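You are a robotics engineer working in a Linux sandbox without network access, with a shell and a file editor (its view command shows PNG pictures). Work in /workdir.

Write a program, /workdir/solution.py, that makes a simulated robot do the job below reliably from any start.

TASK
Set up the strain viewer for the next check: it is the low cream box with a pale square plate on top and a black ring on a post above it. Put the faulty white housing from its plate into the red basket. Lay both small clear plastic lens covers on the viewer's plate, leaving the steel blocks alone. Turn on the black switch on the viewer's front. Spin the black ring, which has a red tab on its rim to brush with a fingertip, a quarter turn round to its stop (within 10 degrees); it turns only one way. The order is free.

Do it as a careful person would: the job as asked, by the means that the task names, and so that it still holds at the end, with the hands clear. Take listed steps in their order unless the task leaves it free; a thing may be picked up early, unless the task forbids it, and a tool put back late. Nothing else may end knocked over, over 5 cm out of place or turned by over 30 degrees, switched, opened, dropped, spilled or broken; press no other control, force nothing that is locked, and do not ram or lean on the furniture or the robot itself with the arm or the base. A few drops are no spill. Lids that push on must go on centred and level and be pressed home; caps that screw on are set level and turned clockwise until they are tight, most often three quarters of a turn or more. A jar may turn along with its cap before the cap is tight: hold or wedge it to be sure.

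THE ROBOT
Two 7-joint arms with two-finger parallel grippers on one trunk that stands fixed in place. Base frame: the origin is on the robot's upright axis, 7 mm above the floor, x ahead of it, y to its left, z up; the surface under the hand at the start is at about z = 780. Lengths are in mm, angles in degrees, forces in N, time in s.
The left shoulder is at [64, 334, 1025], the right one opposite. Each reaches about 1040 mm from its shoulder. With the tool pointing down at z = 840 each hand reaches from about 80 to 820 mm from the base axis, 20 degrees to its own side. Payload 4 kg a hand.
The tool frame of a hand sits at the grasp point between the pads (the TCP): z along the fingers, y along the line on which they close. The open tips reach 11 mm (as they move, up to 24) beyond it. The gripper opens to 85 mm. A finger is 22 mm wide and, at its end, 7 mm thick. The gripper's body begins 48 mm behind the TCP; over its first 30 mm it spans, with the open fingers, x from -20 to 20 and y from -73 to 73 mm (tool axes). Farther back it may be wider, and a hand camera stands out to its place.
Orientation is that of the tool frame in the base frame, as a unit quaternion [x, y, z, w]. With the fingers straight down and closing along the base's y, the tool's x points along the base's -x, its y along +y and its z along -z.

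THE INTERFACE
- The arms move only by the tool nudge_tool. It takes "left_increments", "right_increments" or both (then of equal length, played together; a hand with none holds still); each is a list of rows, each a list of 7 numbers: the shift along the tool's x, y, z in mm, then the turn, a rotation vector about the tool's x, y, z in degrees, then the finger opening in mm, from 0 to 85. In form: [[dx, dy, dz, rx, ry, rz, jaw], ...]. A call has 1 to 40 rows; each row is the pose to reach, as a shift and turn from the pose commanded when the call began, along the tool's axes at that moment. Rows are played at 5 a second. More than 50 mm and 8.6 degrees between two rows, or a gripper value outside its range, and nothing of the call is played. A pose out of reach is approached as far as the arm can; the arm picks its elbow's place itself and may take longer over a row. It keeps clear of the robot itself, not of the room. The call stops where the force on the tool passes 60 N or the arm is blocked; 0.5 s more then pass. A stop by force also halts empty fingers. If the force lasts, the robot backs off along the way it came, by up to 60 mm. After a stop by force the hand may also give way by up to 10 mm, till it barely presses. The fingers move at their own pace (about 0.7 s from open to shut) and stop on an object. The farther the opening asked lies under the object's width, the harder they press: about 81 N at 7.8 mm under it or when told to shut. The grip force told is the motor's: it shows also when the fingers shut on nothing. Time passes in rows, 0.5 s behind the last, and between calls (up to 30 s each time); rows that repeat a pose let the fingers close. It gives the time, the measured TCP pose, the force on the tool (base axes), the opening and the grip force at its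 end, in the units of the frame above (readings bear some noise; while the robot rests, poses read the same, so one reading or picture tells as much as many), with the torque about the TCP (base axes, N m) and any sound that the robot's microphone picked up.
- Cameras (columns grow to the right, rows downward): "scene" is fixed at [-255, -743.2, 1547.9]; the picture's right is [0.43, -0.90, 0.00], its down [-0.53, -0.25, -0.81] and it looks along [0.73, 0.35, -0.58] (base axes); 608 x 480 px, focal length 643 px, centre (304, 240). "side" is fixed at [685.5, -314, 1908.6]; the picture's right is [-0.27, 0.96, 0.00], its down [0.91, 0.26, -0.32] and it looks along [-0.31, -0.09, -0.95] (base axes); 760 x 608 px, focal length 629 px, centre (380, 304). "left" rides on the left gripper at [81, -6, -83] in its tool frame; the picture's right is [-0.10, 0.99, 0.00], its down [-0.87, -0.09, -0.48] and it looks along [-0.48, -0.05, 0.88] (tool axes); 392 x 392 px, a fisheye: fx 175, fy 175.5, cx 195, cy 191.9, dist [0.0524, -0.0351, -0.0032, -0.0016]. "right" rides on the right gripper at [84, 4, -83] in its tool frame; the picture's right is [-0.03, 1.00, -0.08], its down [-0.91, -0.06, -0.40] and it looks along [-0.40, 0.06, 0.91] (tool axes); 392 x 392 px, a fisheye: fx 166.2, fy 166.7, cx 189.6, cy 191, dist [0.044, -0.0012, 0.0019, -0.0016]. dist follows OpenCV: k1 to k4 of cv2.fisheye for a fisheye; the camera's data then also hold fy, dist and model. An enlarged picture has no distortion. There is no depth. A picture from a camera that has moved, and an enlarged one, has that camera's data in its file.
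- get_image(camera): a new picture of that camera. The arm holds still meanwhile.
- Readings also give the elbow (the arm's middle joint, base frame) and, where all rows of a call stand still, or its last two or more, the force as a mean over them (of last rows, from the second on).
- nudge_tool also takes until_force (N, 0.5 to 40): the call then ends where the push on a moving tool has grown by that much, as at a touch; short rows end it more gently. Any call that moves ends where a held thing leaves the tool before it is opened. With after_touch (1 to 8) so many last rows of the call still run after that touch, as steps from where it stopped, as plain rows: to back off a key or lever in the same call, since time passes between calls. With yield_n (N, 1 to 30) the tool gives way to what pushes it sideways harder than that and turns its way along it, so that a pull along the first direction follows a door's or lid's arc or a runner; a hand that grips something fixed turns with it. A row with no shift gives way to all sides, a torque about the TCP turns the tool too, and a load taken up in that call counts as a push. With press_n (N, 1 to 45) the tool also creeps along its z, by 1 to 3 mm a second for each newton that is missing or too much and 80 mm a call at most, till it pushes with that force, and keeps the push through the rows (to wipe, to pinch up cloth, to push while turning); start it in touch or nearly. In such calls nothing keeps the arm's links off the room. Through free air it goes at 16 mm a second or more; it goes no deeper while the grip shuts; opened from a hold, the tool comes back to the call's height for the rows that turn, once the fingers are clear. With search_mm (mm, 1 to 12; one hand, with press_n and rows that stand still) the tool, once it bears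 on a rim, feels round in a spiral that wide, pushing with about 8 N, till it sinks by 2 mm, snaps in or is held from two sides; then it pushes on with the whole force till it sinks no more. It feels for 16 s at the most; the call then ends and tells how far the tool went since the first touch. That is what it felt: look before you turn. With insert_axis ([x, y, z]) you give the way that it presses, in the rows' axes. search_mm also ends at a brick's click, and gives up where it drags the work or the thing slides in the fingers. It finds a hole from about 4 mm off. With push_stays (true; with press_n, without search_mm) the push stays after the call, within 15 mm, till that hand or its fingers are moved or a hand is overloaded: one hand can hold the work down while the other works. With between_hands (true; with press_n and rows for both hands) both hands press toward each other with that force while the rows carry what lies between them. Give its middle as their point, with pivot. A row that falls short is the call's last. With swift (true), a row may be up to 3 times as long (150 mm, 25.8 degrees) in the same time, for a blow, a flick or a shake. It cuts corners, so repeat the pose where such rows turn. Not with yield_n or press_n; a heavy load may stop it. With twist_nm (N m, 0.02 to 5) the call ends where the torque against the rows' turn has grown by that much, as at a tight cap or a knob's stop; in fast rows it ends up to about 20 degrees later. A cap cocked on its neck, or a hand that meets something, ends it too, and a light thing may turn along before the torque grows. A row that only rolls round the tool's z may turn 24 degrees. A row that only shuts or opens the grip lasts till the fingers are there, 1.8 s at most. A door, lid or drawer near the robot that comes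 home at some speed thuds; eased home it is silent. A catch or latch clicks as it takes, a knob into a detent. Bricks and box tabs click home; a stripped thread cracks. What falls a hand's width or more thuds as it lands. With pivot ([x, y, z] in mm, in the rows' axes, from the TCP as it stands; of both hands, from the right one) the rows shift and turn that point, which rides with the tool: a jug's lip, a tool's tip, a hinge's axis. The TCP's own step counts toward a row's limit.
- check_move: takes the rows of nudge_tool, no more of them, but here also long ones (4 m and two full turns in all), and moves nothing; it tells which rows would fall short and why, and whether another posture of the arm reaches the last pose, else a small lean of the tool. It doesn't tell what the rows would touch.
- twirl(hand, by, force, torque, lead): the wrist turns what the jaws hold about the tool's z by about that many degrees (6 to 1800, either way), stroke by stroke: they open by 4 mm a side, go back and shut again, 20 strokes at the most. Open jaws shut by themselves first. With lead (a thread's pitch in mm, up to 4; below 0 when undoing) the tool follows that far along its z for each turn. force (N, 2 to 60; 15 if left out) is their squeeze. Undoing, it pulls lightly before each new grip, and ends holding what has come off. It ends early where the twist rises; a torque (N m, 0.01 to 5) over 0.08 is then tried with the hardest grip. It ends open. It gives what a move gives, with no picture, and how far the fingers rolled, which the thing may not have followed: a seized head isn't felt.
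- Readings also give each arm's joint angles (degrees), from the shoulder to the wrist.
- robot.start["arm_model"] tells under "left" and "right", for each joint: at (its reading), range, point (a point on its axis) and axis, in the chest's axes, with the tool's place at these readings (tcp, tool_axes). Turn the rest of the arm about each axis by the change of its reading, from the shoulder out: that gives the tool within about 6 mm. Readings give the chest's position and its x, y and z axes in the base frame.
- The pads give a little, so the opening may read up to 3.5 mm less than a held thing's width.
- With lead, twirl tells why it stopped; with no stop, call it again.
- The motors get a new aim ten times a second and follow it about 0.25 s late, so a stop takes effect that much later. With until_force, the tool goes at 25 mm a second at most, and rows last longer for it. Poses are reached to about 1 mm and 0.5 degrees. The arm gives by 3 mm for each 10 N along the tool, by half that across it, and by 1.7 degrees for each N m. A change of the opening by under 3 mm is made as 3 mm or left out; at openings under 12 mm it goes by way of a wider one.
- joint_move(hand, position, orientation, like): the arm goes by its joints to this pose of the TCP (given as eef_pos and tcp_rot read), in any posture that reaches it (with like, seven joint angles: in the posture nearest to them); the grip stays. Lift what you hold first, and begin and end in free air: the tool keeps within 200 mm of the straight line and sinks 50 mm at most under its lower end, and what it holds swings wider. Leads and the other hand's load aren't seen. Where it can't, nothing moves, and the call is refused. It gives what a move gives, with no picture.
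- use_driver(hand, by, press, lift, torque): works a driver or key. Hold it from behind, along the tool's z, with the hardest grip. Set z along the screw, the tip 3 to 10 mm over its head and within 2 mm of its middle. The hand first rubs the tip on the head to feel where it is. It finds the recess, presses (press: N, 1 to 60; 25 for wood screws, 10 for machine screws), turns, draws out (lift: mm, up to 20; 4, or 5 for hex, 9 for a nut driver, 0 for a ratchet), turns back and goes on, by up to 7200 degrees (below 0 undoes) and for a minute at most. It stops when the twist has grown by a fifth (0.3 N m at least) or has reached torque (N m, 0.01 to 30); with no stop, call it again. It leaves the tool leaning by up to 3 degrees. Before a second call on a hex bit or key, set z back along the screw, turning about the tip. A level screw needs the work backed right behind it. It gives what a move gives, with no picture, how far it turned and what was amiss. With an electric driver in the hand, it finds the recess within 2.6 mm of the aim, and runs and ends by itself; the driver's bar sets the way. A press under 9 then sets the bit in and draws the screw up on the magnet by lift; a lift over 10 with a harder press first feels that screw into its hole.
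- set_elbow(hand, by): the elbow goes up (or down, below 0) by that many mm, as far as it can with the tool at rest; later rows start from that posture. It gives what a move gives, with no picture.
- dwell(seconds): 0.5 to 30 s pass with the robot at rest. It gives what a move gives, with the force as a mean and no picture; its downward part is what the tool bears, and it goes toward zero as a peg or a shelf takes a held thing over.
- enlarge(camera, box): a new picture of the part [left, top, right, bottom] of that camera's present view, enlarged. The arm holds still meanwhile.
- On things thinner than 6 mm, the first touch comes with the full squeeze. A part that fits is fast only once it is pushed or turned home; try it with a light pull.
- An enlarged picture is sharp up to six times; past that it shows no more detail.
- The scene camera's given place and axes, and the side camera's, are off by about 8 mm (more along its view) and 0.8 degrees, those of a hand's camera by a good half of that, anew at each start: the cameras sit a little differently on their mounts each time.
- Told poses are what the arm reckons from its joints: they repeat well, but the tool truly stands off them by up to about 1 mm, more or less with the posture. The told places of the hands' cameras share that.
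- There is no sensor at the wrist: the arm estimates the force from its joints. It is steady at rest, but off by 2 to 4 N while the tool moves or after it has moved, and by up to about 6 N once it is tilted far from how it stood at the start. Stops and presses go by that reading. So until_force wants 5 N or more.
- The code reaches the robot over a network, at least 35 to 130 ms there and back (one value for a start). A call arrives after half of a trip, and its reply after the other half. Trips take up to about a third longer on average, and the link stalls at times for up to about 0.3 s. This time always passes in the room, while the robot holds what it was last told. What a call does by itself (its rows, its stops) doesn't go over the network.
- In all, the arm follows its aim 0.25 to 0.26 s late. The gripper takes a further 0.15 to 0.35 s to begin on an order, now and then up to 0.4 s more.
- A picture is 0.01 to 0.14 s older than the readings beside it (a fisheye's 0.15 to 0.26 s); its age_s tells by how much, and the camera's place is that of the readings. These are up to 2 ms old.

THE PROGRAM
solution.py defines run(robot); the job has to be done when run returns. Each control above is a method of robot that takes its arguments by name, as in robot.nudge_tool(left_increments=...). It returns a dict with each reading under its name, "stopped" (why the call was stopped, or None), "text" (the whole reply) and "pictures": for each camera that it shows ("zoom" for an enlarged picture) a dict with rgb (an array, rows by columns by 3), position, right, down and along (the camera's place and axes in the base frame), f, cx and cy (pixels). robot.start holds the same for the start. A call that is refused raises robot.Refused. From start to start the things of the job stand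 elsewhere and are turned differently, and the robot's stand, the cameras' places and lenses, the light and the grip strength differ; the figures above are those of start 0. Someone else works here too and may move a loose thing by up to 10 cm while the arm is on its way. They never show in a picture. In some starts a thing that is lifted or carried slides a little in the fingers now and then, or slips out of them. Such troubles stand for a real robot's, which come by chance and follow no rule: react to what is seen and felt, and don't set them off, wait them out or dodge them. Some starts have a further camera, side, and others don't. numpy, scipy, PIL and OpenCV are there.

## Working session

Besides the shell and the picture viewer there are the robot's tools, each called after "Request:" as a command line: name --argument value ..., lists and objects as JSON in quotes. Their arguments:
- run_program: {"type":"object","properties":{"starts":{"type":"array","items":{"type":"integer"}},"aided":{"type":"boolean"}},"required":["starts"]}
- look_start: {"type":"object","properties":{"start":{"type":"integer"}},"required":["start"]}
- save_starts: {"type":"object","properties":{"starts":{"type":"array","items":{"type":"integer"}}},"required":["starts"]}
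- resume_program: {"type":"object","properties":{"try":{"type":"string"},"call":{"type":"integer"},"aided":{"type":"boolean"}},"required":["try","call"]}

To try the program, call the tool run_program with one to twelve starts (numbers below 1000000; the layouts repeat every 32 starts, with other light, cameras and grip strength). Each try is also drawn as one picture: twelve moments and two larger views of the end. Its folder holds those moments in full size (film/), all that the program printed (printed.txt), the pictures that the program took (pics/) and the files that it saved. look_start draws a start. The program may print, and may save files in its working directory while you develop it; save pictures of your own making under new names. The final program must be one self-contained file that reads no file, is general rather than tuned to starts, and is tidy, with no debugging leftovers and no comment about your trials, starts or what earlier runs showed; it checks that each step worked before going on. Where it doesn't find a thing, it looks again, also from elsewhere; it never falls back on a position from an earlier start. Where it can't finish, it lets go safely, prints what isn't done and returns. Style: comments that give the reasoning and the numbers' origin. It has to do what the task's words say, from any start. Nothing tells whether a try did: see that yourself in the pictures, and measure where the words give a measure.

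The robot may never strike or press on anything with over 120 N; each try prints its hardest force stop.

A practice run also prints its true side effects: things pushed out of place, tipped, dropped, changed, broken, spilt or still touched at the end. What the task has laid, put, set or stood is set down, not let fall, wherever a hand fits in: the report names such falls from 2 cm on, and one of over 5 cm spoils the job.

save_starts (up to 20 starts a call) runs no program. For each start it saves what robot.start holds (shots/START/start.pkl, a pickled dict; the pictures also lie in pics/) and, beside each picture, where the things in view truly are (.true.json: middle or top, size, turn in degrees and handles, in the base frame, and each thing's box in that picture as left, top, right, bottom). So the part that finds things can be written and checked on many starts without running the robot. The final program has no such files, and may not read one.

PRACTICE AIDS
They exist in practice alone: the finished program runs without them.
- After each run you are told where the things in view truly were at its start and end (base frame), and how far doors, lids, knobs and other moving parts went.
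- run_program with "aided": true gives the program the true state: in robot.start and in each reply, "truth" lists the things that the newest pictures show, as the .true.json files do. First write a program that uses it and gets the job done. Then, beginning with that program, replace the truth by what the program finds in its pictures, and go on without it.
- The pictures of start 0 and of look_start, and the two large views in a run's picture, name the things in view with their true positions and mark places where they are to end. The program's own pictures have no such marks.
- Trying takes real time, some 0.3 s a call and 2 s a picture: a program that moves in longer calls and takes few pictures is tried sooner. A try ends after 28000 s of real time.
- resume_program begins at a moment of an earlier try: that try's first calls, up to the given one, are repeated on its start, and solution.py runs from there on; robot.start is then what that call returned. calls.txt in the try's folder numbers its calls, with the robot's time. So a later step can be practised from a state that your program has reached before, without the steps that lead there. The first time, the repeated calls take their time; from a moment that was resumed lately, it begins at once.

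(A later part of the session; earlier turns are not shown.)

```bash
cd /workdir/dev; cat src/65_match.py src/70_eyes.py
```

```text
# ----------------------------------------------------------------------------------------------
# Matching shapes to pictures: a coarse sweep over places, then an exact fit, then a verdict.
# ----------------------------------------------------------------------------------------------

# score: from 0 for chance to 1 for a perfect match. length: mm of edge that it was taken over.
Match = namedtuple("Match", "score shape place length views", defaults=(1.0, ()))
NO_SHIFT = np.zeros((1, 3))

# A right match scores 0.4 to 0.8, less in glare. The best of the many wrong ones that a whole
# bench offers reaches about 0.35, so less proof is asked for at a place where a thing is expected.
EXPECTED, LIKELY, SURE = 0.28, 0.37, 0.47


def grid(low, high, step):
    return np.stack(np.meshgrid(*(np.arange(a, b + 1e-6, step) for a, b in zip(low, high))), -1).reshape(-1, len(low))


def tone_match(view, shape, place, shifts):
    """From 0 to 1, for each shift (rows) and each of the shape's marks."""
    tones = view.read(view.tones, place.to_base(shape.marks[:, :3]), shifts)
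    return 1 - np.abs(tones - shape.marks[:, 3:].astype(np.float32)).max(2)


def sweep(view, shape, place, shifts, grain):
    """How well the shape matches after each shift from the place. Edges are only read where the tones fit."""
    score = np.ones(len(shifts))
    if len(shape.marks):
        score = tone_match(view, shape, place, shifts).mean(1)
        score = (score > 0.65) * score ** 2
    if score.any():
        points, pieces = view.outline(shape, place, 90)
        score[score > 0] *= view.edge_evidence(points, pieces, shifts[score > 0], grain).mean(1) if len(points) else 0
    return score


def best_matches(view, guesses, shifts, grain, most, apart):
    """The best few among the guesses (shape and place) after any shift, no two of them close together."""
    scores = np.array([sweep(view, shape, place, shifts, grain) for shape, place in guesses])
    which, scores, matches = scores.argmax(0), scores.max(0), []
    while len(matches) < most and scores.max() > 0:
        i = scores.argmax()
        shape, place = guesses[which[i]]
        matches.append(Match(scores[i], shape, place.moved(shifts[i])))
        scores[np.linalg.norm(shifts - shifts[i], axis=1) < apart] = 0
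    return matches


def ranked(matches):
    """Of two equally good matches, the one that explains more edges is the likelier."""
    return sorted(matches, key=lambda match: (0.2 - match.score) * match.length)


def first_sure(batches, least=LIKELY):
    """Go through lists of matches until one is beyond doubt. Returns the best so far, or None."""
    good = []
    for batch in batches:
        good = ranked([*good, *(match for match in batch if match.score > least)])
        if good and good[0].score > SURE:
            break
    return good[0] if good else None


def verdict(view, shape, place, grain, enough=0.5):
    """The match over what isn't hidden; enough is the share of the shape that has to be in view for a
    full score. Edges that fall together count once. A long line or a corner of something else can match
    much of a small shape, so the worse half of it, cut in any direction, counts as much as the whole."""
    points, pieces = view.outline(shape, place, 300)
    shown = view.shows(points) & (view.read(view.unexplained, points, NO_SHIFT)[0] > 0)
    if shown.sum() < 10:
        return Match(0.0, shape, place)
    evidence = view.edge_evidence(points[shown], pieces[shown], NO_SHIFT, grain)[0]
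    spots = view.pixels(points[shown]) @ [1, 1j] / view.per_mm(points)
    spread = max(np.linalg.norm(pieces[0]), 4 * grain)
    lengths = spread / np.exp(-np.pi * np.abs((spots[:, None] - spots) / spread) ** 2 / 2).sum(1)
    ways, cuts = view.directions(points[shown], pieces[shown]), np.exp(1j * np.radians(np.arange(0, 360, 30)))[:, None]
    halves = lengths * (np.vstack([(spots - spots.mean()) * cuts, ways ** 2 * cuts]).real > 0)
    score = (lengths @ evidence / lengths.sum() + (halves @ evidence / (halves.sum(1) + 1e-9)).min()) / 2
    score *= min(shown.mean() / enough, 1)
    if len(shape.marks):
        shown = view.shows(place.to_base(shape.marks[:, :3]))
        score *= tone_match(view, shape, place, NO_SHIFT)[0] @ shown / max(shown.sum(), 1)
    return Match(score, shape, place, lengths.sum())


def sightings(views, shape, place, reach):
    """For each view: points of the shape, where they are seen, and the direction in which that counts."""
    found = []
    for view in views:
        points, pieces = view.outline(shape, place, int(60 + 1.5 * shape.size.max()))
        shown = view.shows(points)
        if shown.any():
            pixels, across, seen = view.nearest_edges(points[shown], pieces[shown], reach)
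            found.append((view, place.to_model(points[shown][seen]), pixels[seen], across[seen]))
    return found


def adjust(found, place, expected, slack, noise, cameras=()):
    """The place that best explains the sightings; the cameras' errors are adjusted with it. slack tells,
    for each of a place's numbers, how far it may be from the expected one. Sightings that are off by
    more than noise (mm) count less and less."""
    usual = np.concatenate([expected, np.zeros(6 * len(cameras))])
    slack = np.concatenate([slack, *(camera.slack for camera in cameras)]) + 1e-9
    values = np.concatenate([place, *(camera.error for camera in cameras)])

    def misfits(numbers):
        for camera, error in zip(cameras, numbers[7:].reshape(-1, 6)):
            camera.error = error
        return np.concatenate([[], *(((view.pixels(Place(*numbers[:7]).to_base(points)) - pixels) * across).sum(1)
                                     for view, points, pixels, across in found)]) / noise

    misfit, off, step = misfits(values), (values - usual) / slack, np.zeros(len(values))
    effect = np.column_stack([misfits(values + change) - misfit for change in np.diag(slack / 100)]) * 100
    for _ in range(8):
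        # Neighbouring points on an edge err together, so some six of them count as one.
        weighted = effect.T / (1 + (misfit + effect @ step) ** 2) ** 1.5 / 6
        step = -np.linalg.solve(weighted @ effect + np.eye(len(values)), weighted @ misfit + off)
    misfits(values + slack * step)
    return Place(*(values + slack * step)[:7])


def fit(views, shape, place, slack, reach, expected=None):
    """Draw the shape on to the pictures' edges, looking for them ever closer by."""
    expected = expected or place
    for reach in np.geomspace(reach, 1.0, 5):
        place = adjust(sightings(views, shape, place, reach), place, expected, slack, reach / 2.5)
    return place


def viewer_matches(view, middles, step):
    """Sweep squares of 300 mm in steps of so many mm and degrees. The bench is the higher the larger the
    workplace is. Since the box is square, each quarter turn gets a match of its own."""
    matches, shifts = [], grid((-150, -150, 0), (150, 150, 0), step)
    for scale, (x, y) in itertools.product(np.linspace(0.925, 1.075, 60 // step), middles):
        place = Place(x, y, BENCH_HEIGHT * scale, 0, scale)
        likely = shifts[tone_match(view, VIEWER_SHAPE, place, shifts).mean(1) > 0.6]
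        for quarter in range(0, 360, 90) if len(likely) else ():
            guesses = [(VIEWER_SHAPE, place._replace(yaw=quarter + yaw)) for yaw in range(0, 90, step)]
            matches += best_matches(view, guesses, likely, 0.4 * step, 1, 50)
    return ranked(matches)


def fit_viewer(views, guess, reach=6):
    """The viewer as one camera sees it, that camera's error included."""
    place = fit(views, VIEWER_SHAPE, guess, (30, 30, 20, 5, 0.02, 1.5, 1.5), reach)
    return Match(max(verdict(view, VIEWER_SHAPE, place, 0.8).score for view in views), VIEWER_SHAPE, place)


def align_viewer(views, place, doubt):
    """The same, from a place that may be off by doubt mm. The bevels give the viewer many parallel
    edges, and a fit may catch the wrong ones; a second, finer sweep sets that right."""
    matches = []
    for size, step, turn in ((doubt, 5, 3), (8, 2, 1)):
        shifts = grid([-size] * 3, [size] * 3, step)
        for yaw in (place.yaw - turn, place.yaw, place.yaw + turn):
            turned = Place(*place.foot, yaw, place.scale)
            evidence = sum(view.edge_evidence(*view.outline(VIEWER_SHAPE, turned, 200), shifts, 0.4 * step).sum(1)
                           for view in views)
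            matches = ranked([*matches, fit_viewer(views, turned.moved(shifts[evidence.argmax()]), step + 1)])
        place = matches[0].place
    return matches[0]


def fit_thing(views, kind, shape, guess, enough=0.5):
    """Its height is known from what it lies on; it may be canted by the plate's edge of 2 mm."""
    place = fit(views, shape, guess, (8, 8, 0.7, 8, 0, 1.5, 1.5), 1.2 * kind.step)
    return verdict(views[-1], shape, place, 0.12 * kind.step, enough)._replace(views=views)


def thing_matches(view, kind, feet, scale, beliefs=()):
    """The best fits of a thing that lies at one of these points, on any face and turned any way, or
    as one of the beliefs has it. A coarse sweep often prefers a wrong turn, so the best matches in each
    sector of 45 degrees are swept again finely."""
    def turned(shape, place, turns):
        return [(shape, place._replace(yaw=place.yaw + turn)) for turn in turns]

    feet = feet[view.shows(feet + kind.shapes[0].size[2] * EZ)] if len(feet) > 400 else feet
    if not len(feet):
        return []
    step, middle, guesses = kind.step, Place(*feet.mean(0), 0, scale), list(beliefs)
    shifts, nudges = feet - middle.foot, step / 3 * grid((-2, -2, 0), (2, 2, 0), 1)
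    for shape in kind.shapes:
        fine = []
        for sector in np.arange(0, kind.period, 9).reshape(-1, 5):
            for rough in best_matches(view, turned(shape, middle, sector), shifts, step / 3, 3, 1.5 * step):
                fine += best_matches(view, turned(shape, rough.place, range(-6, 7, 3)), nudges, step / 6, 1, step)
        guesses += ranked(fine)[:3]
    enough = 0.5 if kind is BASKET else 0.75     # without a colour to go by, half of an outline proves little
    return ranked(fit_thing([view], kind, guess.shape, guess.place, enough) for guess in guesses)


# ----------------------------------------------------------------------------------------------
# Looking: which pictures to take, and what to believe.
# ----------------------------------------------------------------------------------------------


class Eyes:
    """Keeps the scene up to date. Nothing here moves an arm."""

    def __init__(self, body):
        self.body, self.scene = body, Scene()
        arms = {arm.hand: arm for arm in body.arms}
        self.cameras = {name: Camera(name, picture, arms.get(name)) for name, picture in body.reading["pictures"].items()}
        self.fixed, self.hand = self.cameras["scene"], None
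        self.viewer_sightings = []

    def work_with(self, arm):
        self.hand = self.cameras[arm.hand]

    def views(self, cameras, points, margin, screens=()):
        """Pictures of the points and a margin round them, taken one by one as they are asked for."""
        points = (points[:, None] + margin * np.vstack([np.eye(3), -np.eye(3)])).reshape(-1, 3)
        for camera in cameras:
            if box := camera.box(self.body.reading, points):
                picture = self.body.enlarge(camera.name, box)
                camera.dazzled |= (picture["rgb"].min(2) > 250).mean() > 0.25
                yield View(camera, picture, self.body.spheres(), screens)

    # ---- the viewer ----

    def viewer_candidates(self, camera):
        """Sweep all that is in the robot's reach, and fit the three likeliest places in closer pictures."""
        middles = [middle for middle in grid((-600, -900), (900, 900), 300) if 200 < np.linalg.norm(middle) < 1150]
        for whole in self.views([camera], apply(camera.now(self.body.reading), corners((-2e3, -2e3, 1e3), (2e3, 2e3, 1e3))), 0):
            tried = []
            for guess in (match.place for match in viewer_matches(whole, middles, 10)):
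                if len(tried) < 3 and all(np.linalg.norm(guess.foot - other) > 200 for other in tried):
                    tried.append(guess.foot)
                    for view in self.views([camera], guess.to_base(VIEWER_SHAPE.points), 70):
                        yield ranked(fit_viewer([view], match.place) for match in viewer_matches(view, [guess[:2]], 5)[:10])

    def find_viewer(self):
        for camera in sorted(self.cameras.values(), key=lambda camera: camera is not self.fixed):
            if best := first_sure(self.viewer_candidates(camera)):
                self.scene.viewer = best.place._replace(pitch=0.0, roll=0.0)
                return True
        return False

    def measure_viewer(self, camera, doubt):
        """Add this camera's sight of the box and the ring to the earlier ones, and solve all of them for
        the viewer's place and the cameras' errors. Returns whether the viewer was seen."""
        viewer, points = self.scene.viewer, VIEWER_SHAPE.points
        views = [view for part in (points[:, 2] <= PLATE_TOP, points[:, 2] > PLATE_TOP)
                 for view in self.views([camera], viewer.to_base(points[part]), doubt)]
        match = views and align_viewer(views, viewer, doubt)
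        if not match or match.score < (EXPECTED if camera.dazzled else LIKELY):
            return False
        self.viewer_sightings += sightings(views, VIEWER_SHAPE, match.place, 1.5)
        for noise in (30, 8, 2, 1, 0.5):
            viewer = adjust(self.viewer_sightings, viewer, viewer, (40, 40, 20, 3, 0.03, 0, 0), noise, (self.hand, self.fixed))
        self.scene.viewer = viewer
        return True

    # ---- loose things ----

    def views_of(self, thing, cameras, points, margin):
        for view in self.views(cameras, points, margin, self.scene.screens(thing)):
            if thing.kind is BASKET:
                view.keep_red_outlines()
            yield view

    def matches_around(self, thing, camera, middle, steps):
        """The thing's best matches within so many of its sweep's steps from the middle.
        If it is believed to lie there, that belief is one of the rivals."""
        kind, scene = thing.kind, self.scene
        feet = scene.possible_feet(thing, middle + kind.step * grid((-steps, -steps, 0), (steps, steps, 0), 1))
        for view in self.views_of(thing, [camera], feet, 0.8 * kind.shapes[0].size[0]) if len(feet) else ():
            believed = thing.place and np.allclose(thing.place.foot, middle)
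            beliefs = [Match(0.0, thing.shape, scene.resting(thing, thing.place))] if believed else []
            matches = thing_matches(view, kind, feet, scene.viewer.scale, beliefs)
            return [match for match in matches if scene.is_possible(thing, match)]
        return []

    def find_near(self, thing, camera):
        """Measure a thing, if it is about where it should be. A doubtful match may be just a part of
        it, so then the search is widened by the thing's own size. The fixed camera helps a dazzled one out."""
        def batches():
            for steps in (7, 22):
                yield self.matches_around(thing, camera, thing.place.foot, steps)
                if camera.dazzled and camera is not self.fixed:
                    yield self.matches_around(thing, self.fixed, thing.place.foot, steps)

        return thing.believe(first_sure(batches()))

    def find_anywhere(self, thing, known=()):
        """Go over the bench in squares, outward from the thing's last place. The first square alone
        covers the 10 cm by which someone may have moved it. Places that are known already don't count.
        Returns the score of what was found, or 0."""
        last = (thing.place or self.scene.viewer).foot
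        middles = last + 70 * thing.kind.step * np.array(sorted(grid((-4, -4, 0), (4, 4, 0), 1), key=np.linalg.norm))
        squares = [(self.hand, last), *itertools.product([self.fixed], middles), *itertools.product([self.hand], middles[1:])]

        def is_new(match):
            return all(np.linalg.norm(match.place.foot - place.foot) > 15 for place in known)

        best = first_sure(filter(is_new, self.matches_around(thing, *square, 35)) for square in squares)
        if not thing.believe(best):
            return 0.0
        self.find_near(thing, thing.views[0].camera)     # near a square's border the fit may be off
        return best.score

    def confirm(self, thing):
        """Whether the thing is still at its place. The hand's view, joined to the one that found it,
        also sharpens that place; the fixed camera is too far off for that."""
        kind, place = thing.kind, self.scene.resting(thing, thing.place)
        for view in self.views_of(thing, [self.hand, self.fixed], place.to_base(thing.shape.points), 25):
            earlier = [old for old in thing.views if old.camera is view.camera]
            match = fit_thing([*earlier, view], kind, thing.shape, place)
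            if match.score > EXPECTED:
                return view.camera is self.fixed or thing.believe(match)
        return False

    # ---- controls; a turn is None where it can't be seen from here ----

    def control_place(self, cameras, shape, place_at, slack):
        """The best fit of a part that has place_at(turn), from a little before its start to beyond its stop."""
        guesses = [(shape, place_at(turn)) for turn in range(-20, 111, 3)]
        points = np.vstack([place.to_base(shape.points) for _, place in guesses])

        def fits(view):
            for start in best_matches(view, guesses, grid((-3, -3, -3), (3, 3, 3), 1), 0.8, 3, 2):
                on_its_axis = Place(*place_at(0).foot, *start.place[3:])
                yield verdict(view, shape, fit([view], shape, start.place, slack, 2, on_its_axis), 0.4)

        best = first_sure(map(fits, self.views(cameras, points, 20, [(VIEWER_SHAPE, self.scene.viewer)])))
        return best and best.place

    def switch_turn(self):
        """Only a view from the front will do: from the side the black paddle's outline hardly changes."""
        viewer = self.scene.viewer
        hub = Place(*viewer.to_base(SWITCH_HUB), viewer.yaw, viewer.scale)
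        if not faces_switch(viewer, self.hand.now(self.body.reading)[:3, 3]):
            return None
        place = self.control_place([self.hand], SWITCH_SHAPE, lambda turn: hub._replace(roll=turn - 45), (2, 2, 2, 0, 0, 0, 15))
        return place and place.roll + 45

    def ring_turn(self):
        viewer = self.scene.viewer
        axis = Place(*viewer.to_base(RING_MIDDLE * [1, 1, 0]), viewer.yaw, viewer.scale)
        place = self.control_place([self.hand, self.fixed], TAB_SHAPE, lambda turn: axis._replace(yaw=axis.yaw + turn),
                                   (1, 1, 1, 8, 0, 0, 0))
        if place:
            self.scene.ring_turn = place.yaw - axis.yaw
        return place and self.scene.ring_turn
```

```bash
cd /workdir/dev; sed -n 1,270p src/80_job.py
```

```text
# ----------------------------------------------------------------------------------------------
# The job.
# ----------------------------------------------------------------------------------------------

SQUEEZE = 4.5     # mm asked under a thing's width: some 30 N, firm for light parts and far from the full 81 N
JAW_PLAYS = (15, 8)     # mm by which the fingers open wider than a thing; the second only where it is cramped
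HARDEST_PUSH = 50.0     # N: a control may take 42, and the robot stops at 60
TRAVEL_GAPS = (40, 22, 12)     # tried in turn on ways through free air
CARRY_GAPS = (14, 9)           # the same with a load, which is to stay low
SAG = 10.0        # mm more are kept free under a load, since it may slide down in the fingers

# The middles of the parts of the bench that are searched one by one, in the viewer's frame.
BENCH_PARTS = [(0, 0, PLATE_TOP), (0, 280, 0), (60, -190, 0), (280, 250, 0), (280, -30, 0), (-180, 80, 0)]

Transfer = namedtuple("Transfer", "cost grip takes")


class NoWay(Trouble):
    pass


class Job:
    def __init__(self, body, eyes):
        self.body, self.eyes, self.scene = body, eyes, eyes.scene
        self.arm = self.idle = None
        self.way_out = []     # tool poses that lead from the present stroke back to free air
        self.tried = []       # the last poses of all strokes so far
        self.dead_ends = []   # the places that a pushed thing didn't get to

    # ---- moving ----

    def room(self, target=None, without=None):
        return self.scene.room(self.idle.outline(self.body.reading), target, without)

    def planner(self, room, opening=None, load=NO_LOAD):
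        return Planner(self.arm, room, self.body.jaw[self.arm] if opening is None else opening, load, self.tried)

    def choose_way(self, planner, options):
        """The best option that a way leads to, and that way. With a load the way itself matters, so
        three options are compared with their ways."""
        here, shortlist = self.body.joints(planner.arm), []
        for tool in self.way_out:
            here = planner.arm.follow(here[None], tool[None])[0][0]
        for option in sorted(options, key=lambda o: o.cost + 0.6 * np.abs(o.first - here).max()):
            if len(shortlist) < 6 and all(np.abs(option.first - other.first).max() > 0.25 for other in shortlist):
                shortlist.append(option)
        gaps, toll, rivals = (CARRY_GAPS, self.scene.fall_toll, 3) if len(planner.load) else (TRAVEL_GAPS, None, 1)
        ways = []
        for option in shortlist:
            routes = (planner.route(here, option.first, gap, toll) for gap in gaps)
            if len(ways) < rivals and (route := next(filter(None, routes), None)):
                ways.append((option, route))
        if not ways:
            raise NoWay("the arm finds no free way there")
        return min(ways, key=lambda way: way[0].cost + way[1].cost)

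    def travel(self, planner, options):
        """Go to the beginning of one of the options, and return that option. A thing that has just
        been gripped is only lifted once its way is known."""
        for _ in range(6):
            option, route = self.choose_way(planner, options)
            self.back_out()
            if all(self.swing(planner, *leg) for leg in zip(route.postures, route.postures[1:])):
                self.tried.append(option.stroke.poses[-1])
                return option
        raise Trouble("the arm doesn't take the postures asked")

    def swing(self, planner, start, goal):
        """One leg of a route. joint_move goes straight in joint space as long as the tool neither
        strays nor sinks much, so a leg that would is halved. So is one that it refuses, as it does
        close to things; the short piece that is left is made as a guarded glide. Returns False if
        the arm has picked another posture on the way, from which the route isn't known to be free."""
        arm, t, size = planner.arm, np.linspace(0, 1, 13)[:, None], np.degrees(np.abs(goal - start).max())
        if len(planner.load) and not self.holding():
            raise Trouble("it slipped out of the fingers")
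        if np.degrees(np.abs(self.body.joints(arm) - start).max()) > 20:
            return False
        tools = arm.forward(start + t * (goal - start))[0]
        trail = tools[:, :3, 3]
        stray = np.linalg.norm(trail - trail[0] - t * (trail[-1] - trail[0]), axis=1).max()
        halve, stopped = stray > 120 or trail[[0, -1], 2].min() - trail[:, 2].min() > 30 or size > 95, None
        if not halve:
            try:
                stopped = self.body.go_to(arm, goal)
            except Refusal:
                halve = size > 10
                if not halve:
                    posture, reached = arm.follow(self.body.joints(arm)[None], tools[-1:])
                    if not reached[0] or planner.gaps(posture).min() < min(planner.gaps(goal).min(), 0) - 5:
                        raise
                    stopped = self.body.glide(arm, tools[4::4], 5, 2 * GUARD)
        if stopped:
            raise Trouble(f"the arm was stopped on its way ({stopped})")
        middle = (start + goal) / 2
        return not halve or self.swing(planner, start, middle) and self.swing(planner, middle, goal)

    def stroke(self, poses, step, guard):
        """Make a guarded stroke, and note the way back out. Returns how far from its end it stopped."""
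        self.body.glide(self.arm, poses, step, guard)
        apart = np.linalg.norm(np.array(poses)[:, :3, 3] - self.body.tool(self.arm)[:3, 3], axis=1)
        self.way_out = poses[max(apart.argmin() - 1, 0)::-1]
        return apart[-1]

    def back_out(self):
        """A slip ends a call too, so what is left of the way is tried again."""
        for _ in range(3):
            if not self.way_out or not self.body.glide(self.arm, self.way_out, 12):
                break
            apart = np.linalg.norm(np.array(self.way_out)[:, :3, 3] - self.body.tool(self.arm)[:3, 3], axis=1)
            self.way_out = self.way_out[apart.argmin():]
        self.way_out = []

    def open_to(self, opening):
        if abs(self.body.jaw[self.arm] - opening) > 2:
            self.body.set_jaw(self.arm, opening)

    def look_at(self, points, eyes, earlier):
        """Bring the hand's camera to one of the eye points. It should have the points in plain sight, and
        differ in direction and attitude from the earlier looks (tool poses; this one is added).
        Every look also serves to measure the viewer; returns whether that was seen."""
        self.open_to(WIDE_OPEN)
        planner, target, strokes = self.planner(self.room()), points.mean(0), []
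        for eye in eyes:
            alike = sum(np.exp(4 * (unit(eye - target) @ unit((old @ self.arm.camera)[:3, 3] - target) - 1)) for old in earlier)
            cost = np.linalg.norm(eye - target) / 150 + 3 * alike + 10 * (1 - planner.room.open_to(eye, points).mean())
            strokes += [Stroke([tool], cost + 3 * sum(np.exp(-(degrees_apart(tool, old) / 75) ** 2) for old in earlier))
                        for tool in look_poses(self.arm, eye, target)]
        self.travel(planner, planner.options(strokes, least=20, most=300))
        earlier.append(self.body.tool(self.arm))
        return self.eyes.measure_viewer(self.eyes.hand, self.scene.doubt + 10)

    def park_idle_arm(self):
        """An idle hand that hangs over the work is drawn back to its own shoulder, out of the way
        of the other arm and of the cameras."""
        work, tool = self.scene.viewer.to_base([0, 150, 0]), self.body.tool(self.idle)
        if np.linalg.norm((tool[:3, 3] - work)[:2]) > 600:
            return
        room = self.scene.room(self.arm.outline(self.body.reading))
        planner, strokes = Planner(self.idle, room, self.body.jaw[self.idle]), []
        for angle, roll, rise in itertools.product(range(-60, 61, 20), (-45, 0, 45), (0, 60)):
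            spot = [*(self.idle.shoulder + 320 * heading(angle))[:2], tool[2, 3] + rise]
            near = max(800 - np.linalg.norm((spot - work)[:2]), 0)
            strokes.append(Stroke([pose(spin(EZ, roll) @ tool[:3, :3], spot)], near / 100))
        self.travel(planner, planner.options(strokes, least=30))

    # ---- finding ----

    def survey(self):
        """Find the viewer roughly, then measure it from three sides with the hand's camera. Those
        views also tell how the cameras truly sit, which brings their error down to about 1 mm."""
        scene = self.scene
        for arm, roll in [(None, 0), *itertools.product(self.body.arms[::-1], (50, -100))]:
            if arm:     # a hand may hide the viewer; going up is safe, and rolling sweeps its own camera round
                tool = self.body.tool(arm)
                self.body.glide(arm, [pose(spin(EZ, roll) @ tool[:3, :3], tool[:3, 3] + 60 * EZ)])
            if self.eyes.find_viewer():
                break
        else:
            raise Trouble("the strain viewer isn't in sight")
        self.arm, self.idle = sorted(self.body.arms, key=lambda a: np.linalg.norm(a.shoulder - scene.viewer.foot))
        self.eyes.work_with(self.arm)
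        self.attempt("draw back the idle arm", self.park_idle_arm)
        looks, good = [], 0
        while good < 3:
            if len(looks) == 7:
                raise Trouble("the strain viewer can't be measured")
            middle = scene.viewer.to_base([0, 0, 170])
            good += self.look_at(middle[None], eye_points(middle, (420, 510), (25, 40, 55)), looks)
            scene.doubt = (scene.doubt, 20.0, 10.0, 0.0)[good]
        self.eyes.measure_viewer(self.eyes.fixed, 70)
        # Part of the housing could pass for a cover, so the covers are only sought once it is known.
        for thing in (scene.basket, scene.housing, *scene.covers):
            if thing.kind is not COVER or scene.housing.place:
                self.eyes.find_anywhere(thing)

    def look_closely(self, thing, doubt, earlier):
        """Look at the thing's place and doubt mm round it. Returns whether the arm gets there."""
        size, place = thing.shape.size, thing.place
        x, y, _ = 0.8 * size + doubt
        around = place.to_base(corners((-x, -y, size[2] / 2), (x, y, size[2])))
        elevations = (45, 58, 72, 85) if doubt else (45, 58, 72)     # the steepest looks into gaps
        try:
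            self.look_at(around, eye_points(place.foot, size[0] + doubt + np.array([190, 260, 350]), elevations), earlier)
        except NoWay:
            return False
        return True

    def locate(self, thing):
        """Measure a thing from close by. Each look goes to the likeliest clue: the thing's last place,
        a match seen from afar, or else some part of the bench. After a look in vain that clue counts
        for less, and the bench is searched from there. The last place is worth three looks."""
        viewer, last, looks = self.scene.viewer, Match(0.6, thing.shape, thing.place), []
        parts = [Match(EXPECTED, thing.shape, Place(*viewer.to_base(spot), 0, viewer.scale)) for spot in BENCH_PARTS]
        clues = [*parts, last] if last.place else [*parts]
        for _ in range(15):
            best = np.argmax([clue.score for clue in clues])
            thing.believe(clues[best])
            if self.look_closely(thing, 150 * max(last.score - clues[best].score, 0), looks):
                if self.eyes.find_near(thing, self.eyes.hand):
                    return
                if score := self.eyes.find_anywhere(thing, [clue.place for clue in clues[len(parts):]]):
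                    clues.append(Match(score, thing.shape, thing.place))
            clues[best] = clues[best]._replace(score=0.7 * clues[best].score)
        thing.believe(last)
        raise Trouble(f"the {thing.kind.name} isn't to be found")

    # ---- taking and putting ----

    def take_options(self, thing, play):
        """The grips that fit where the thing lies, best first, each with its options."""
        room, support = self.room(target=thing), self.scene.support(thing.place)
        takes = []
        for grip in grips(thing, play):
            strokes = list(landings(thing.place.level @ grip.take, grip.cost))
            if options := self.planner(room, grip.opening, grip.load).options(strokes, support):
                takes.append((grip, options))
        return sorted(takes, key=lambda take: take[1][0].cost)

    def put_options(self, thing, grip, spots):
        """The less the wrist has to move from where the thing is taken, the shorter the carry.
        The basket may be moved meanwhile, so a stroke into it has to begin above its rim."""
        if grip.laid.on_edge and self.scene.on_plate(spots[0][0]):     # the covers are to lie flat there
            return []
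        planner, strokes = self.planner(self.room(without=thing), grip.opening, grip.load), []
        wrist = apply(thing.place.level @ grip.take, -self.arm.wrist * EZ)
        for spot, cost in spots:
            end = spot.level @ grip.put
            strokes += landings(end, cost + np.linalg.norm(apply(end, -self.arm.wrist * EZ) - wrist) / 250, (0.2, 0.5, 1))
        if self.scene.in_basket(spots[0][0]):
            strokes = [s for s in strokes if s.poses[0][2, 3] - s.poses[-1][2, 3] > BASKET_SHAPE.size[2] + SAG]
        tolls = self.scene.fall_toll(np.array([stroke.poses[0] for stroke in strokes]))
        strokes = [stroke._replace(cost=stroke.cost + toll / 2) for stroke, toll in zip(strokes, tolls)]
        return planner.options(strokes, self.scene.support(spots[0][0]), most=30)

    def plan_transfer(self, thing, spots):
        """The grip that best serves both ends, or None. Each way to take the thing is priced with
        the best way to put it down after that."""
        for play in JAW_PLAYS if spots else ():
            transfers = []
            for grip, takes in self.take_options(thing, play):
                if len(transfers) < 6 and (puts := self.put_options(thing, grip, spots)):
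                    postures, costs = np.array([p.first for p in puts]), np.array([p.cost for p in puts])
                    takes = [t._replace(cost=t.cost + (costs + 1.5 * np.abs(postures - t.first).max(1)).min())
                             for t in takes]
                    transfers.append(Transfer(min(t.cost for t in takes), grip, takes))
            if transfers:
                return min(transfers, key=lambda transfer: transfer.cost)
        return None

    def holding(self):
        """Empty fingers reach the opening asked; on a thing they stay some 3 mm wider."""
        return self.body.width(self.arm) > self.body.jaw[self.arm] + 1.2

    def take(self, thing, transfer, trusting):
        """A thing may have been moved while the arm was on its way, so it is looked for again from
        the stroke's beginning. With trusting, only a sighting elsewhere counts against going on."""
        grip, planned = transfer.grip, thing.place
        self.open_to(grip.opening)
        option = self.travel(self.planner(self.room(target=thing)), transfer.takes)
        if not self.eyes.confirm(thing) and not trusting:
            raise Trouble(f"the {thing.kind.name} isn't seen where it was")
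        change = thing.place.level @ np.linalg.inv(planned.level)
        if np.linalg.norm(thing.place.foot - planned.foot) > 5 or degrees_apart(change, np.eye(4)) > 6:
            raise Trouble(f"the {thing.kind.name} has been moved")
        poses = [shifted(p, thing.place.foot - planned.foot) for p in option.stroke.poses]
        if self.stroke(poses, 5, GUARD) > 4:
            raise Trouble(f"the hand met something on its way to the {thing.kind.name}")
        self.body.set_jaw(self.arm, grip.width - SQUEEZE)
        if not self.holding():
            raise Trouble(f"the fingers missed the {thing.kind.name}")
```

```bash
cd /workdir/dev; sed -n 271,540p src/80_job.py
```

```text
        # It is only to be lifted till it and the hand are clear.
        planner = self.planner(self.room(without=thing), grip.width, grip.load)
        clear = np.minimum(*planner.hand_gaps(np.array(self.way_out))) > 12
        self.way_out = self.way_out[:np.argmax([*clear, True]) + 1]

    def put(self, thing, grip, spots, still_there):
        """Carry the thing to one of spots() and lower it till it touches. still_there() tells, at
        the last moment, whether the place for it is as it was planned."""
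        sagging = np.vstack([grip.load, grip.load - SAG * np.append(grip.put[2, :3], 0)])
        for _ in range(4):
            planner = self.planner(self.room(without=thing), grip.width, sagging)
            option = self.travel(planner, self.put_options(thing, grip, spots()))
            if still_there():
                break
        else:
            raise Trouble(f"the place for the {thing.kind.name} can't be made out")
        # The arm gives 2.4 mm before the guard trips; the rest of the 5 mm allows for the cameras' error.
        *approach, end = option.stroke.poses
        self.stroke([*approach, shifted(end, -5 * EZ)], 4, GUARD)
        # A thing that has slid down in the fingers touches early, by its own height at the most.
        early = self.body.tool(self.arm)[2, 3] - end[2, 3]
        if self.holding() and early > grip.laid.size[2] + 5:
            raise Trouble(f"the {thing.kind.name} met something on its way down")
        if early > 4:
            self.lower(early + 5)

    def lower(self, depth):
        """Straight down, till what is held bears on something."""
        if self.holding():
            tool = self.body.tool(self.arm)
            self.way_out = [tool, *self.way_out]
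            self.body.glide(self.arm, [shifted(tool, -depth * EZ)], 4, GUARD)

    def let_go(self, thing, grip):
        """Open, note where the thing must be now, and leave."""
        frame = self.body.tool(self.arm) @ np.linalg.inv(grip.put)
        yaw = np.degrees(np.arctan2(frame[1, 0], frame[0, 0]))
        thing.moved_to(self.scene.resting(thing, Place(*frame[:3, 3], yaw, thing.place.scale)))
        thing.shape, thing.fallen = grip.laid, not self.holding()
        self.body.set_jaw(self.arm, grip.opening)
        self.back_out()

    def carry(self, thing, transfer, spots, still_there, trusting):
        """Whatever goes wrong, this ends with an empty hand in free air. A thing that can't be
        delivered is put back, or failing that set down where it is."""
        grip = transfer.grip
        try:
            self.take(thing, transfer, trusting)
        except Exception:
            self.open_to(grip.opening)
            self.back_out()
            raise
        try:
            self.put(thing, grip, spots, still_there)
        except Exception:
            put_back = partial(self.put, thing, grip, lambda: [(thing.place, 0.0)], lambda: True)
            if self.holding() and not self.attempt(f"put the {thing.kind.name} back", put_back):
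                self.lower(400)
            raise
        finally:
            self.let_go(thing, grip)

    def plan_push(self, thing):
        """Ways to slide a thing that no grip fits, and where it gets to: the nearest place at which
        several grips fit, or else the one with the most grips, the most room and the least reach."""
        place, pushes, barred = thing.place, [], set()
        planner, touching = self.planner(self.room(target=thing), 0), (*self.scene.support(place), "target")
        skews = (0, -10, 10, -20, 20, -32, 32, -45, 45)     # the pads' friction carries up to about 45 degrees

        def passable(step):
            untried = all(np.linalg.norm(step.foot - end.foot) > 12 for end in self.dead_ends)
            return untried and self.scene.is_free(thing, step, -2)

        for distance, skew, side in itertools.product((30, 55, 80, 110, 140), skews, (0, 90, 180, 270)):
            steps = [place.moved(t * heading(place.yaw + side + skew)) for t in np.linspace(8, distance, distance // 7)]
            free = (skew, side) not in barred and all(map(passable, steps))
            options = free and planner.options(list(push_strokes(thing, side, skew, distance)), touching, least=0)
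            if not options:
                barred.add((skew, side))
                continue
            thing.place = goal = steps[-1]
            fitting = len(self.take_options(thing, JAW_PLAYS[0]))
            thing.place = place
            if fitting >= 6:
                return options, goal
            room = planner.room.gap(goal.foot[None, None] + 30 * EZ, np.zeros(1), touching)[0]
            pushes.append((100 * fitting + 4 * room - np.linalg.norm(goal.foot - self.arm.shoulder), options, goal))
        if not pushes:
            raise Trouble(f"the hand can't get at the {thing.kind.name}")
        return max(pushes, key=lambda push: push[0])[1:]

    def push(self, thing, options, goal):
        planned = thing.place
        self.open_to(0)
        poses = self.travel(self.planner(self.room(target=thing)), options).stroke.poses
        if self.eyes.confirm(thing) and np.linalg.norm(thing.place.foot - planned.foot) > 5:
            raise Trouble(f"the {thing.kind.name} has been moved")
        short, back = self.stroke(poses[:-2], 4, GUARD), planned.foot - goal.foot
        if short < 4:
            self.way_out = poses[-2:]
        else:
            self.dead_ends.append(goal)
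        thing.moved_to(goal.moved(back * min(short / np.linalg.norm(back), 1)))
        self.back_out()

    def bring(self, thing, arrived, spots, still_there=lambda: True):
        """Get a thing to its place, and see it there. If no one grip serves both ends, it is put
        down in the open and taken anew; if no grip fits at all, it is first slid clear. A thing that
        has merely fallen into its place is taken up again and set down, if a grip fits."""
        if thing.place and not thing.fallen and self.eyes.confirm(thing) and arrived():
            return
        last_seen = None
        for _ in range(8):
            self.locate(thing)
            transfer = (thing.fallen or not arrived()) and self.plan_transfer(thing, spots())
            if arrived() and not transfer:
                return
            # Seen twice at one place, it is there, even if the flat view from the grip doesn't show it.
            trusting = last_seen is not None and np.linalg.norm(thing.place.foot - last_seen) < 3
            last_seen = thing.place.foot
            in_the_open = self.scene.open_spots(thing)
            if transfer:
                move = partial(self.carry, thing, transfer, spots, still_there, trusting)
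            elif transfer := self.plan_transfer(thing, in_the_open):
                move = partial(self.carry, thing, transfer, lambda: in_the_open, lambda: True, trusting)
            else:
                move = partial(self.push, thing, *self.plan_push(thing))
            try:
                move()
            except Trouble as trouble:
                print(f"Trying again: {trouble}.")
        raise Trouble(f"the {thing.kind.name} didn't get there in eight tries")

    # ---- the steps ----

    def bin_housing(self):
        scene = self.scene

        def basket_seen():
            return scene.basket.place and self.eyes.confirm(scene.basket) or self.eyes.find_anywhere(scene.basket)

        def basket_unmoved():
            """If it is seen nowhere, it is the hand over it that hides it."""
            before = scene.basket.place
            basket_seen()
            return np.abs(np.abs(before.to_model(scene.basket.place.to_base(100 * EX))) - 100 * EX).max() < 6

        if not basket_seen():
            self.locate(scene.basket)
        self.bring(scene.housing, lambda: scene.in_basket(scene.housing.place), scene.basket_spots, basket_unmoved)

    def lay_cover(self, cover):
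        self.bring(cover, lambda: self.scene.on_plate(cover.place) and not cover.shape.on_edge, self.scene.plate_spots)

    def press_along(self, poses):
        """Follow an arc whose last two poses lie at and beyond a stop. A control may be stiff, and the
        arm and the finger give, so the aim is put ahead by as much as the pad lags until it gets on.
        The stop is felt as a push clearly harder than any on the way."""
        body, arm = self.body, self.arm
        goals, at_rest = np.array(poses)[:, :3, 3], body.force(arm)
        index, lead, hardest = 0, np.zeros(3), 0.0
        for _ in range(80):
            stopped = body.glide(arm, [shifted(poses[index], lead)], 4)
            push, tool = at_rest - body.force(arm), body.tool(arm)
            if index < len(poses) - 2:
                hardest = max(hardest, np.linalg.norm(push))
            if stopped or np.linalg.norm(push) > min(GUARD + 1.2 * hardest, HARDEST_PUSH):
                return
            pad = tool[:3, 3] - (body.width(arm) - body.jaw[arm]) * np.sign(push @ tool[:3, 1]) * tool[:3, 1]
            apart = np.linalg.norm(goals - pad, axis=1)
            if apart[index] > 2.2 and apart.argmin() <= index:
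                lead += min(apart[index], 3.0) * unit(goals[index] - pad)
                continue
            index = max(index, apart.argmin()) + 1
            if index == len(poses):
                return
            # Only the level part of the push is kept; an upward one would lift the finger off.
            way = unit((goals[index] - goals[index - 1]) * [1, 1, 0])
            lead = way * max((body.aim[arm][:3, 3] - pad) @ way, 0)

    def work_control(self, read_turn, strokes, opening, touching):
        """Push the switch or the ring round until it is seen at its stop, at 90 degrees. A stroke aims
        a little beyond the stop, and further at each try."""
        for beyond in (0, 6, 12, 18):
            turn = read_turn()
            if turn > 85:
                return
            self.open_to(opening)
            planner = self.planner(self.room())
            poses = self.travel(planner, planner.options(list(strokes(turn, beyond)), touching)).stroke.poses
            if self.stroke(poses[:2], 5, GUARD) < 4:
                self.way_out = poses[-2:]
                self.press_along(poses[2:-2])
                # Where it got stuck, the finger leaves from there.
                short = self.body.tool(self.arm)[:3, 3] - poses[-3][:3, 3]
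                self.way_out = [shifted(p, short) for p in poses[-2:]]
            self.back_out()
        if read_turn() < 82:
            raise Trouble("it doesn't get to its stop")

    def see_turn(self, read, target, eyes):
        """A control's turn as seen from here, or else from places with a better view."""
        looks = []
        while (turn := read()) is None:
            if len(looks) == 4:
                raise Trouble("it can't be made out")
            self.look_at(target[None], eyes, looks)
        return turn

    def switch_on(self):
        scene = self.scene
        in_front = scene.viewer.to_base(SWITCH_HUB - 25 * EX)
        eyes = [eye for eye in eye_points(in_front, (190, 250, 320, 400), (20, 30, 40, 48)) if faces_switch(scene.viewer, eye)]
        self.work_control(partial(self.see_turn, self.eyes.switch_turn, in_front, eyes),
                          lambda turn, beyond: switch_strokes(scene.viewer, turn, 25 + beyond), SWITCH_OPENING, ("switch",))

    def spin_ring(self):
        scene = self.scene
        above = scene.viewer.to_base([0, 0, TAB_TOP])
        self.work_control(partial(self.see_turn, self.eyes.ring_turn, above, eye_points(above, (250, 320), (35, 50, 65))),
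                          lambda turn, beyond: ring_strokes(scene.viewer, turn, 5 + beyond / 2), 0, ("tab",))

    def withdraw(self):
        """Leave the hand high and back from the viewer."""
        middle = self.scene.viewer.to_base([0, 0, 170])
        self.look_at(middle[None], eye_points(middle, (470, 550), (40, 55)), [])

    def attempt(self, what, step):
        """Returns whether the step worked. An unforeseen error ends only this step, like any trouble."""
        try:
            step()
            return True
        except Exception as trouble:
            print(f"Could not {what}: {trouble}.")
            with contextlib.suppress(Trouble):
                self.back_out()
            return False

    def run(self):
        """The housing leaves the plate first, to make room. The lamp comes last, since the covers are
        found by their look on the unlit plate. Each step begins by looking whether it is done, so a
        second round both checks that the first still holds and makes up for what failed."""
        first, second = self.scene.covers
        moves = {"put the faulty housing into the basket": self.bin_housing,
                 "lay one lens cover on the plate": partial(self.lay_cover, first),
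                 "lay the other lens cover on the plate": partial(self.lay_cover, second)}
        controls = {"spin the ring to its stop": self.spin_ring, "turn on the switch": self.switch_on}
        done = dict.fromkeys([*moves, *controls], False)
        if self.attempt("survey the bench", self.survey):
            for steps in (moves, moves, controls, controls):
                done.update({what: self.attempt(what, step) for what, step in steps.items()})
            self.attempt("draw back the hand", self.withdraw)
        undone = [what for what in done if not done[what]]
        print("Not done: " + "; ".join(undone) + "." if undone else "The strain viewer is set up.")


def run(robot):
    body = Body(robot)
    Job(body, Eyes(body)).run()
```

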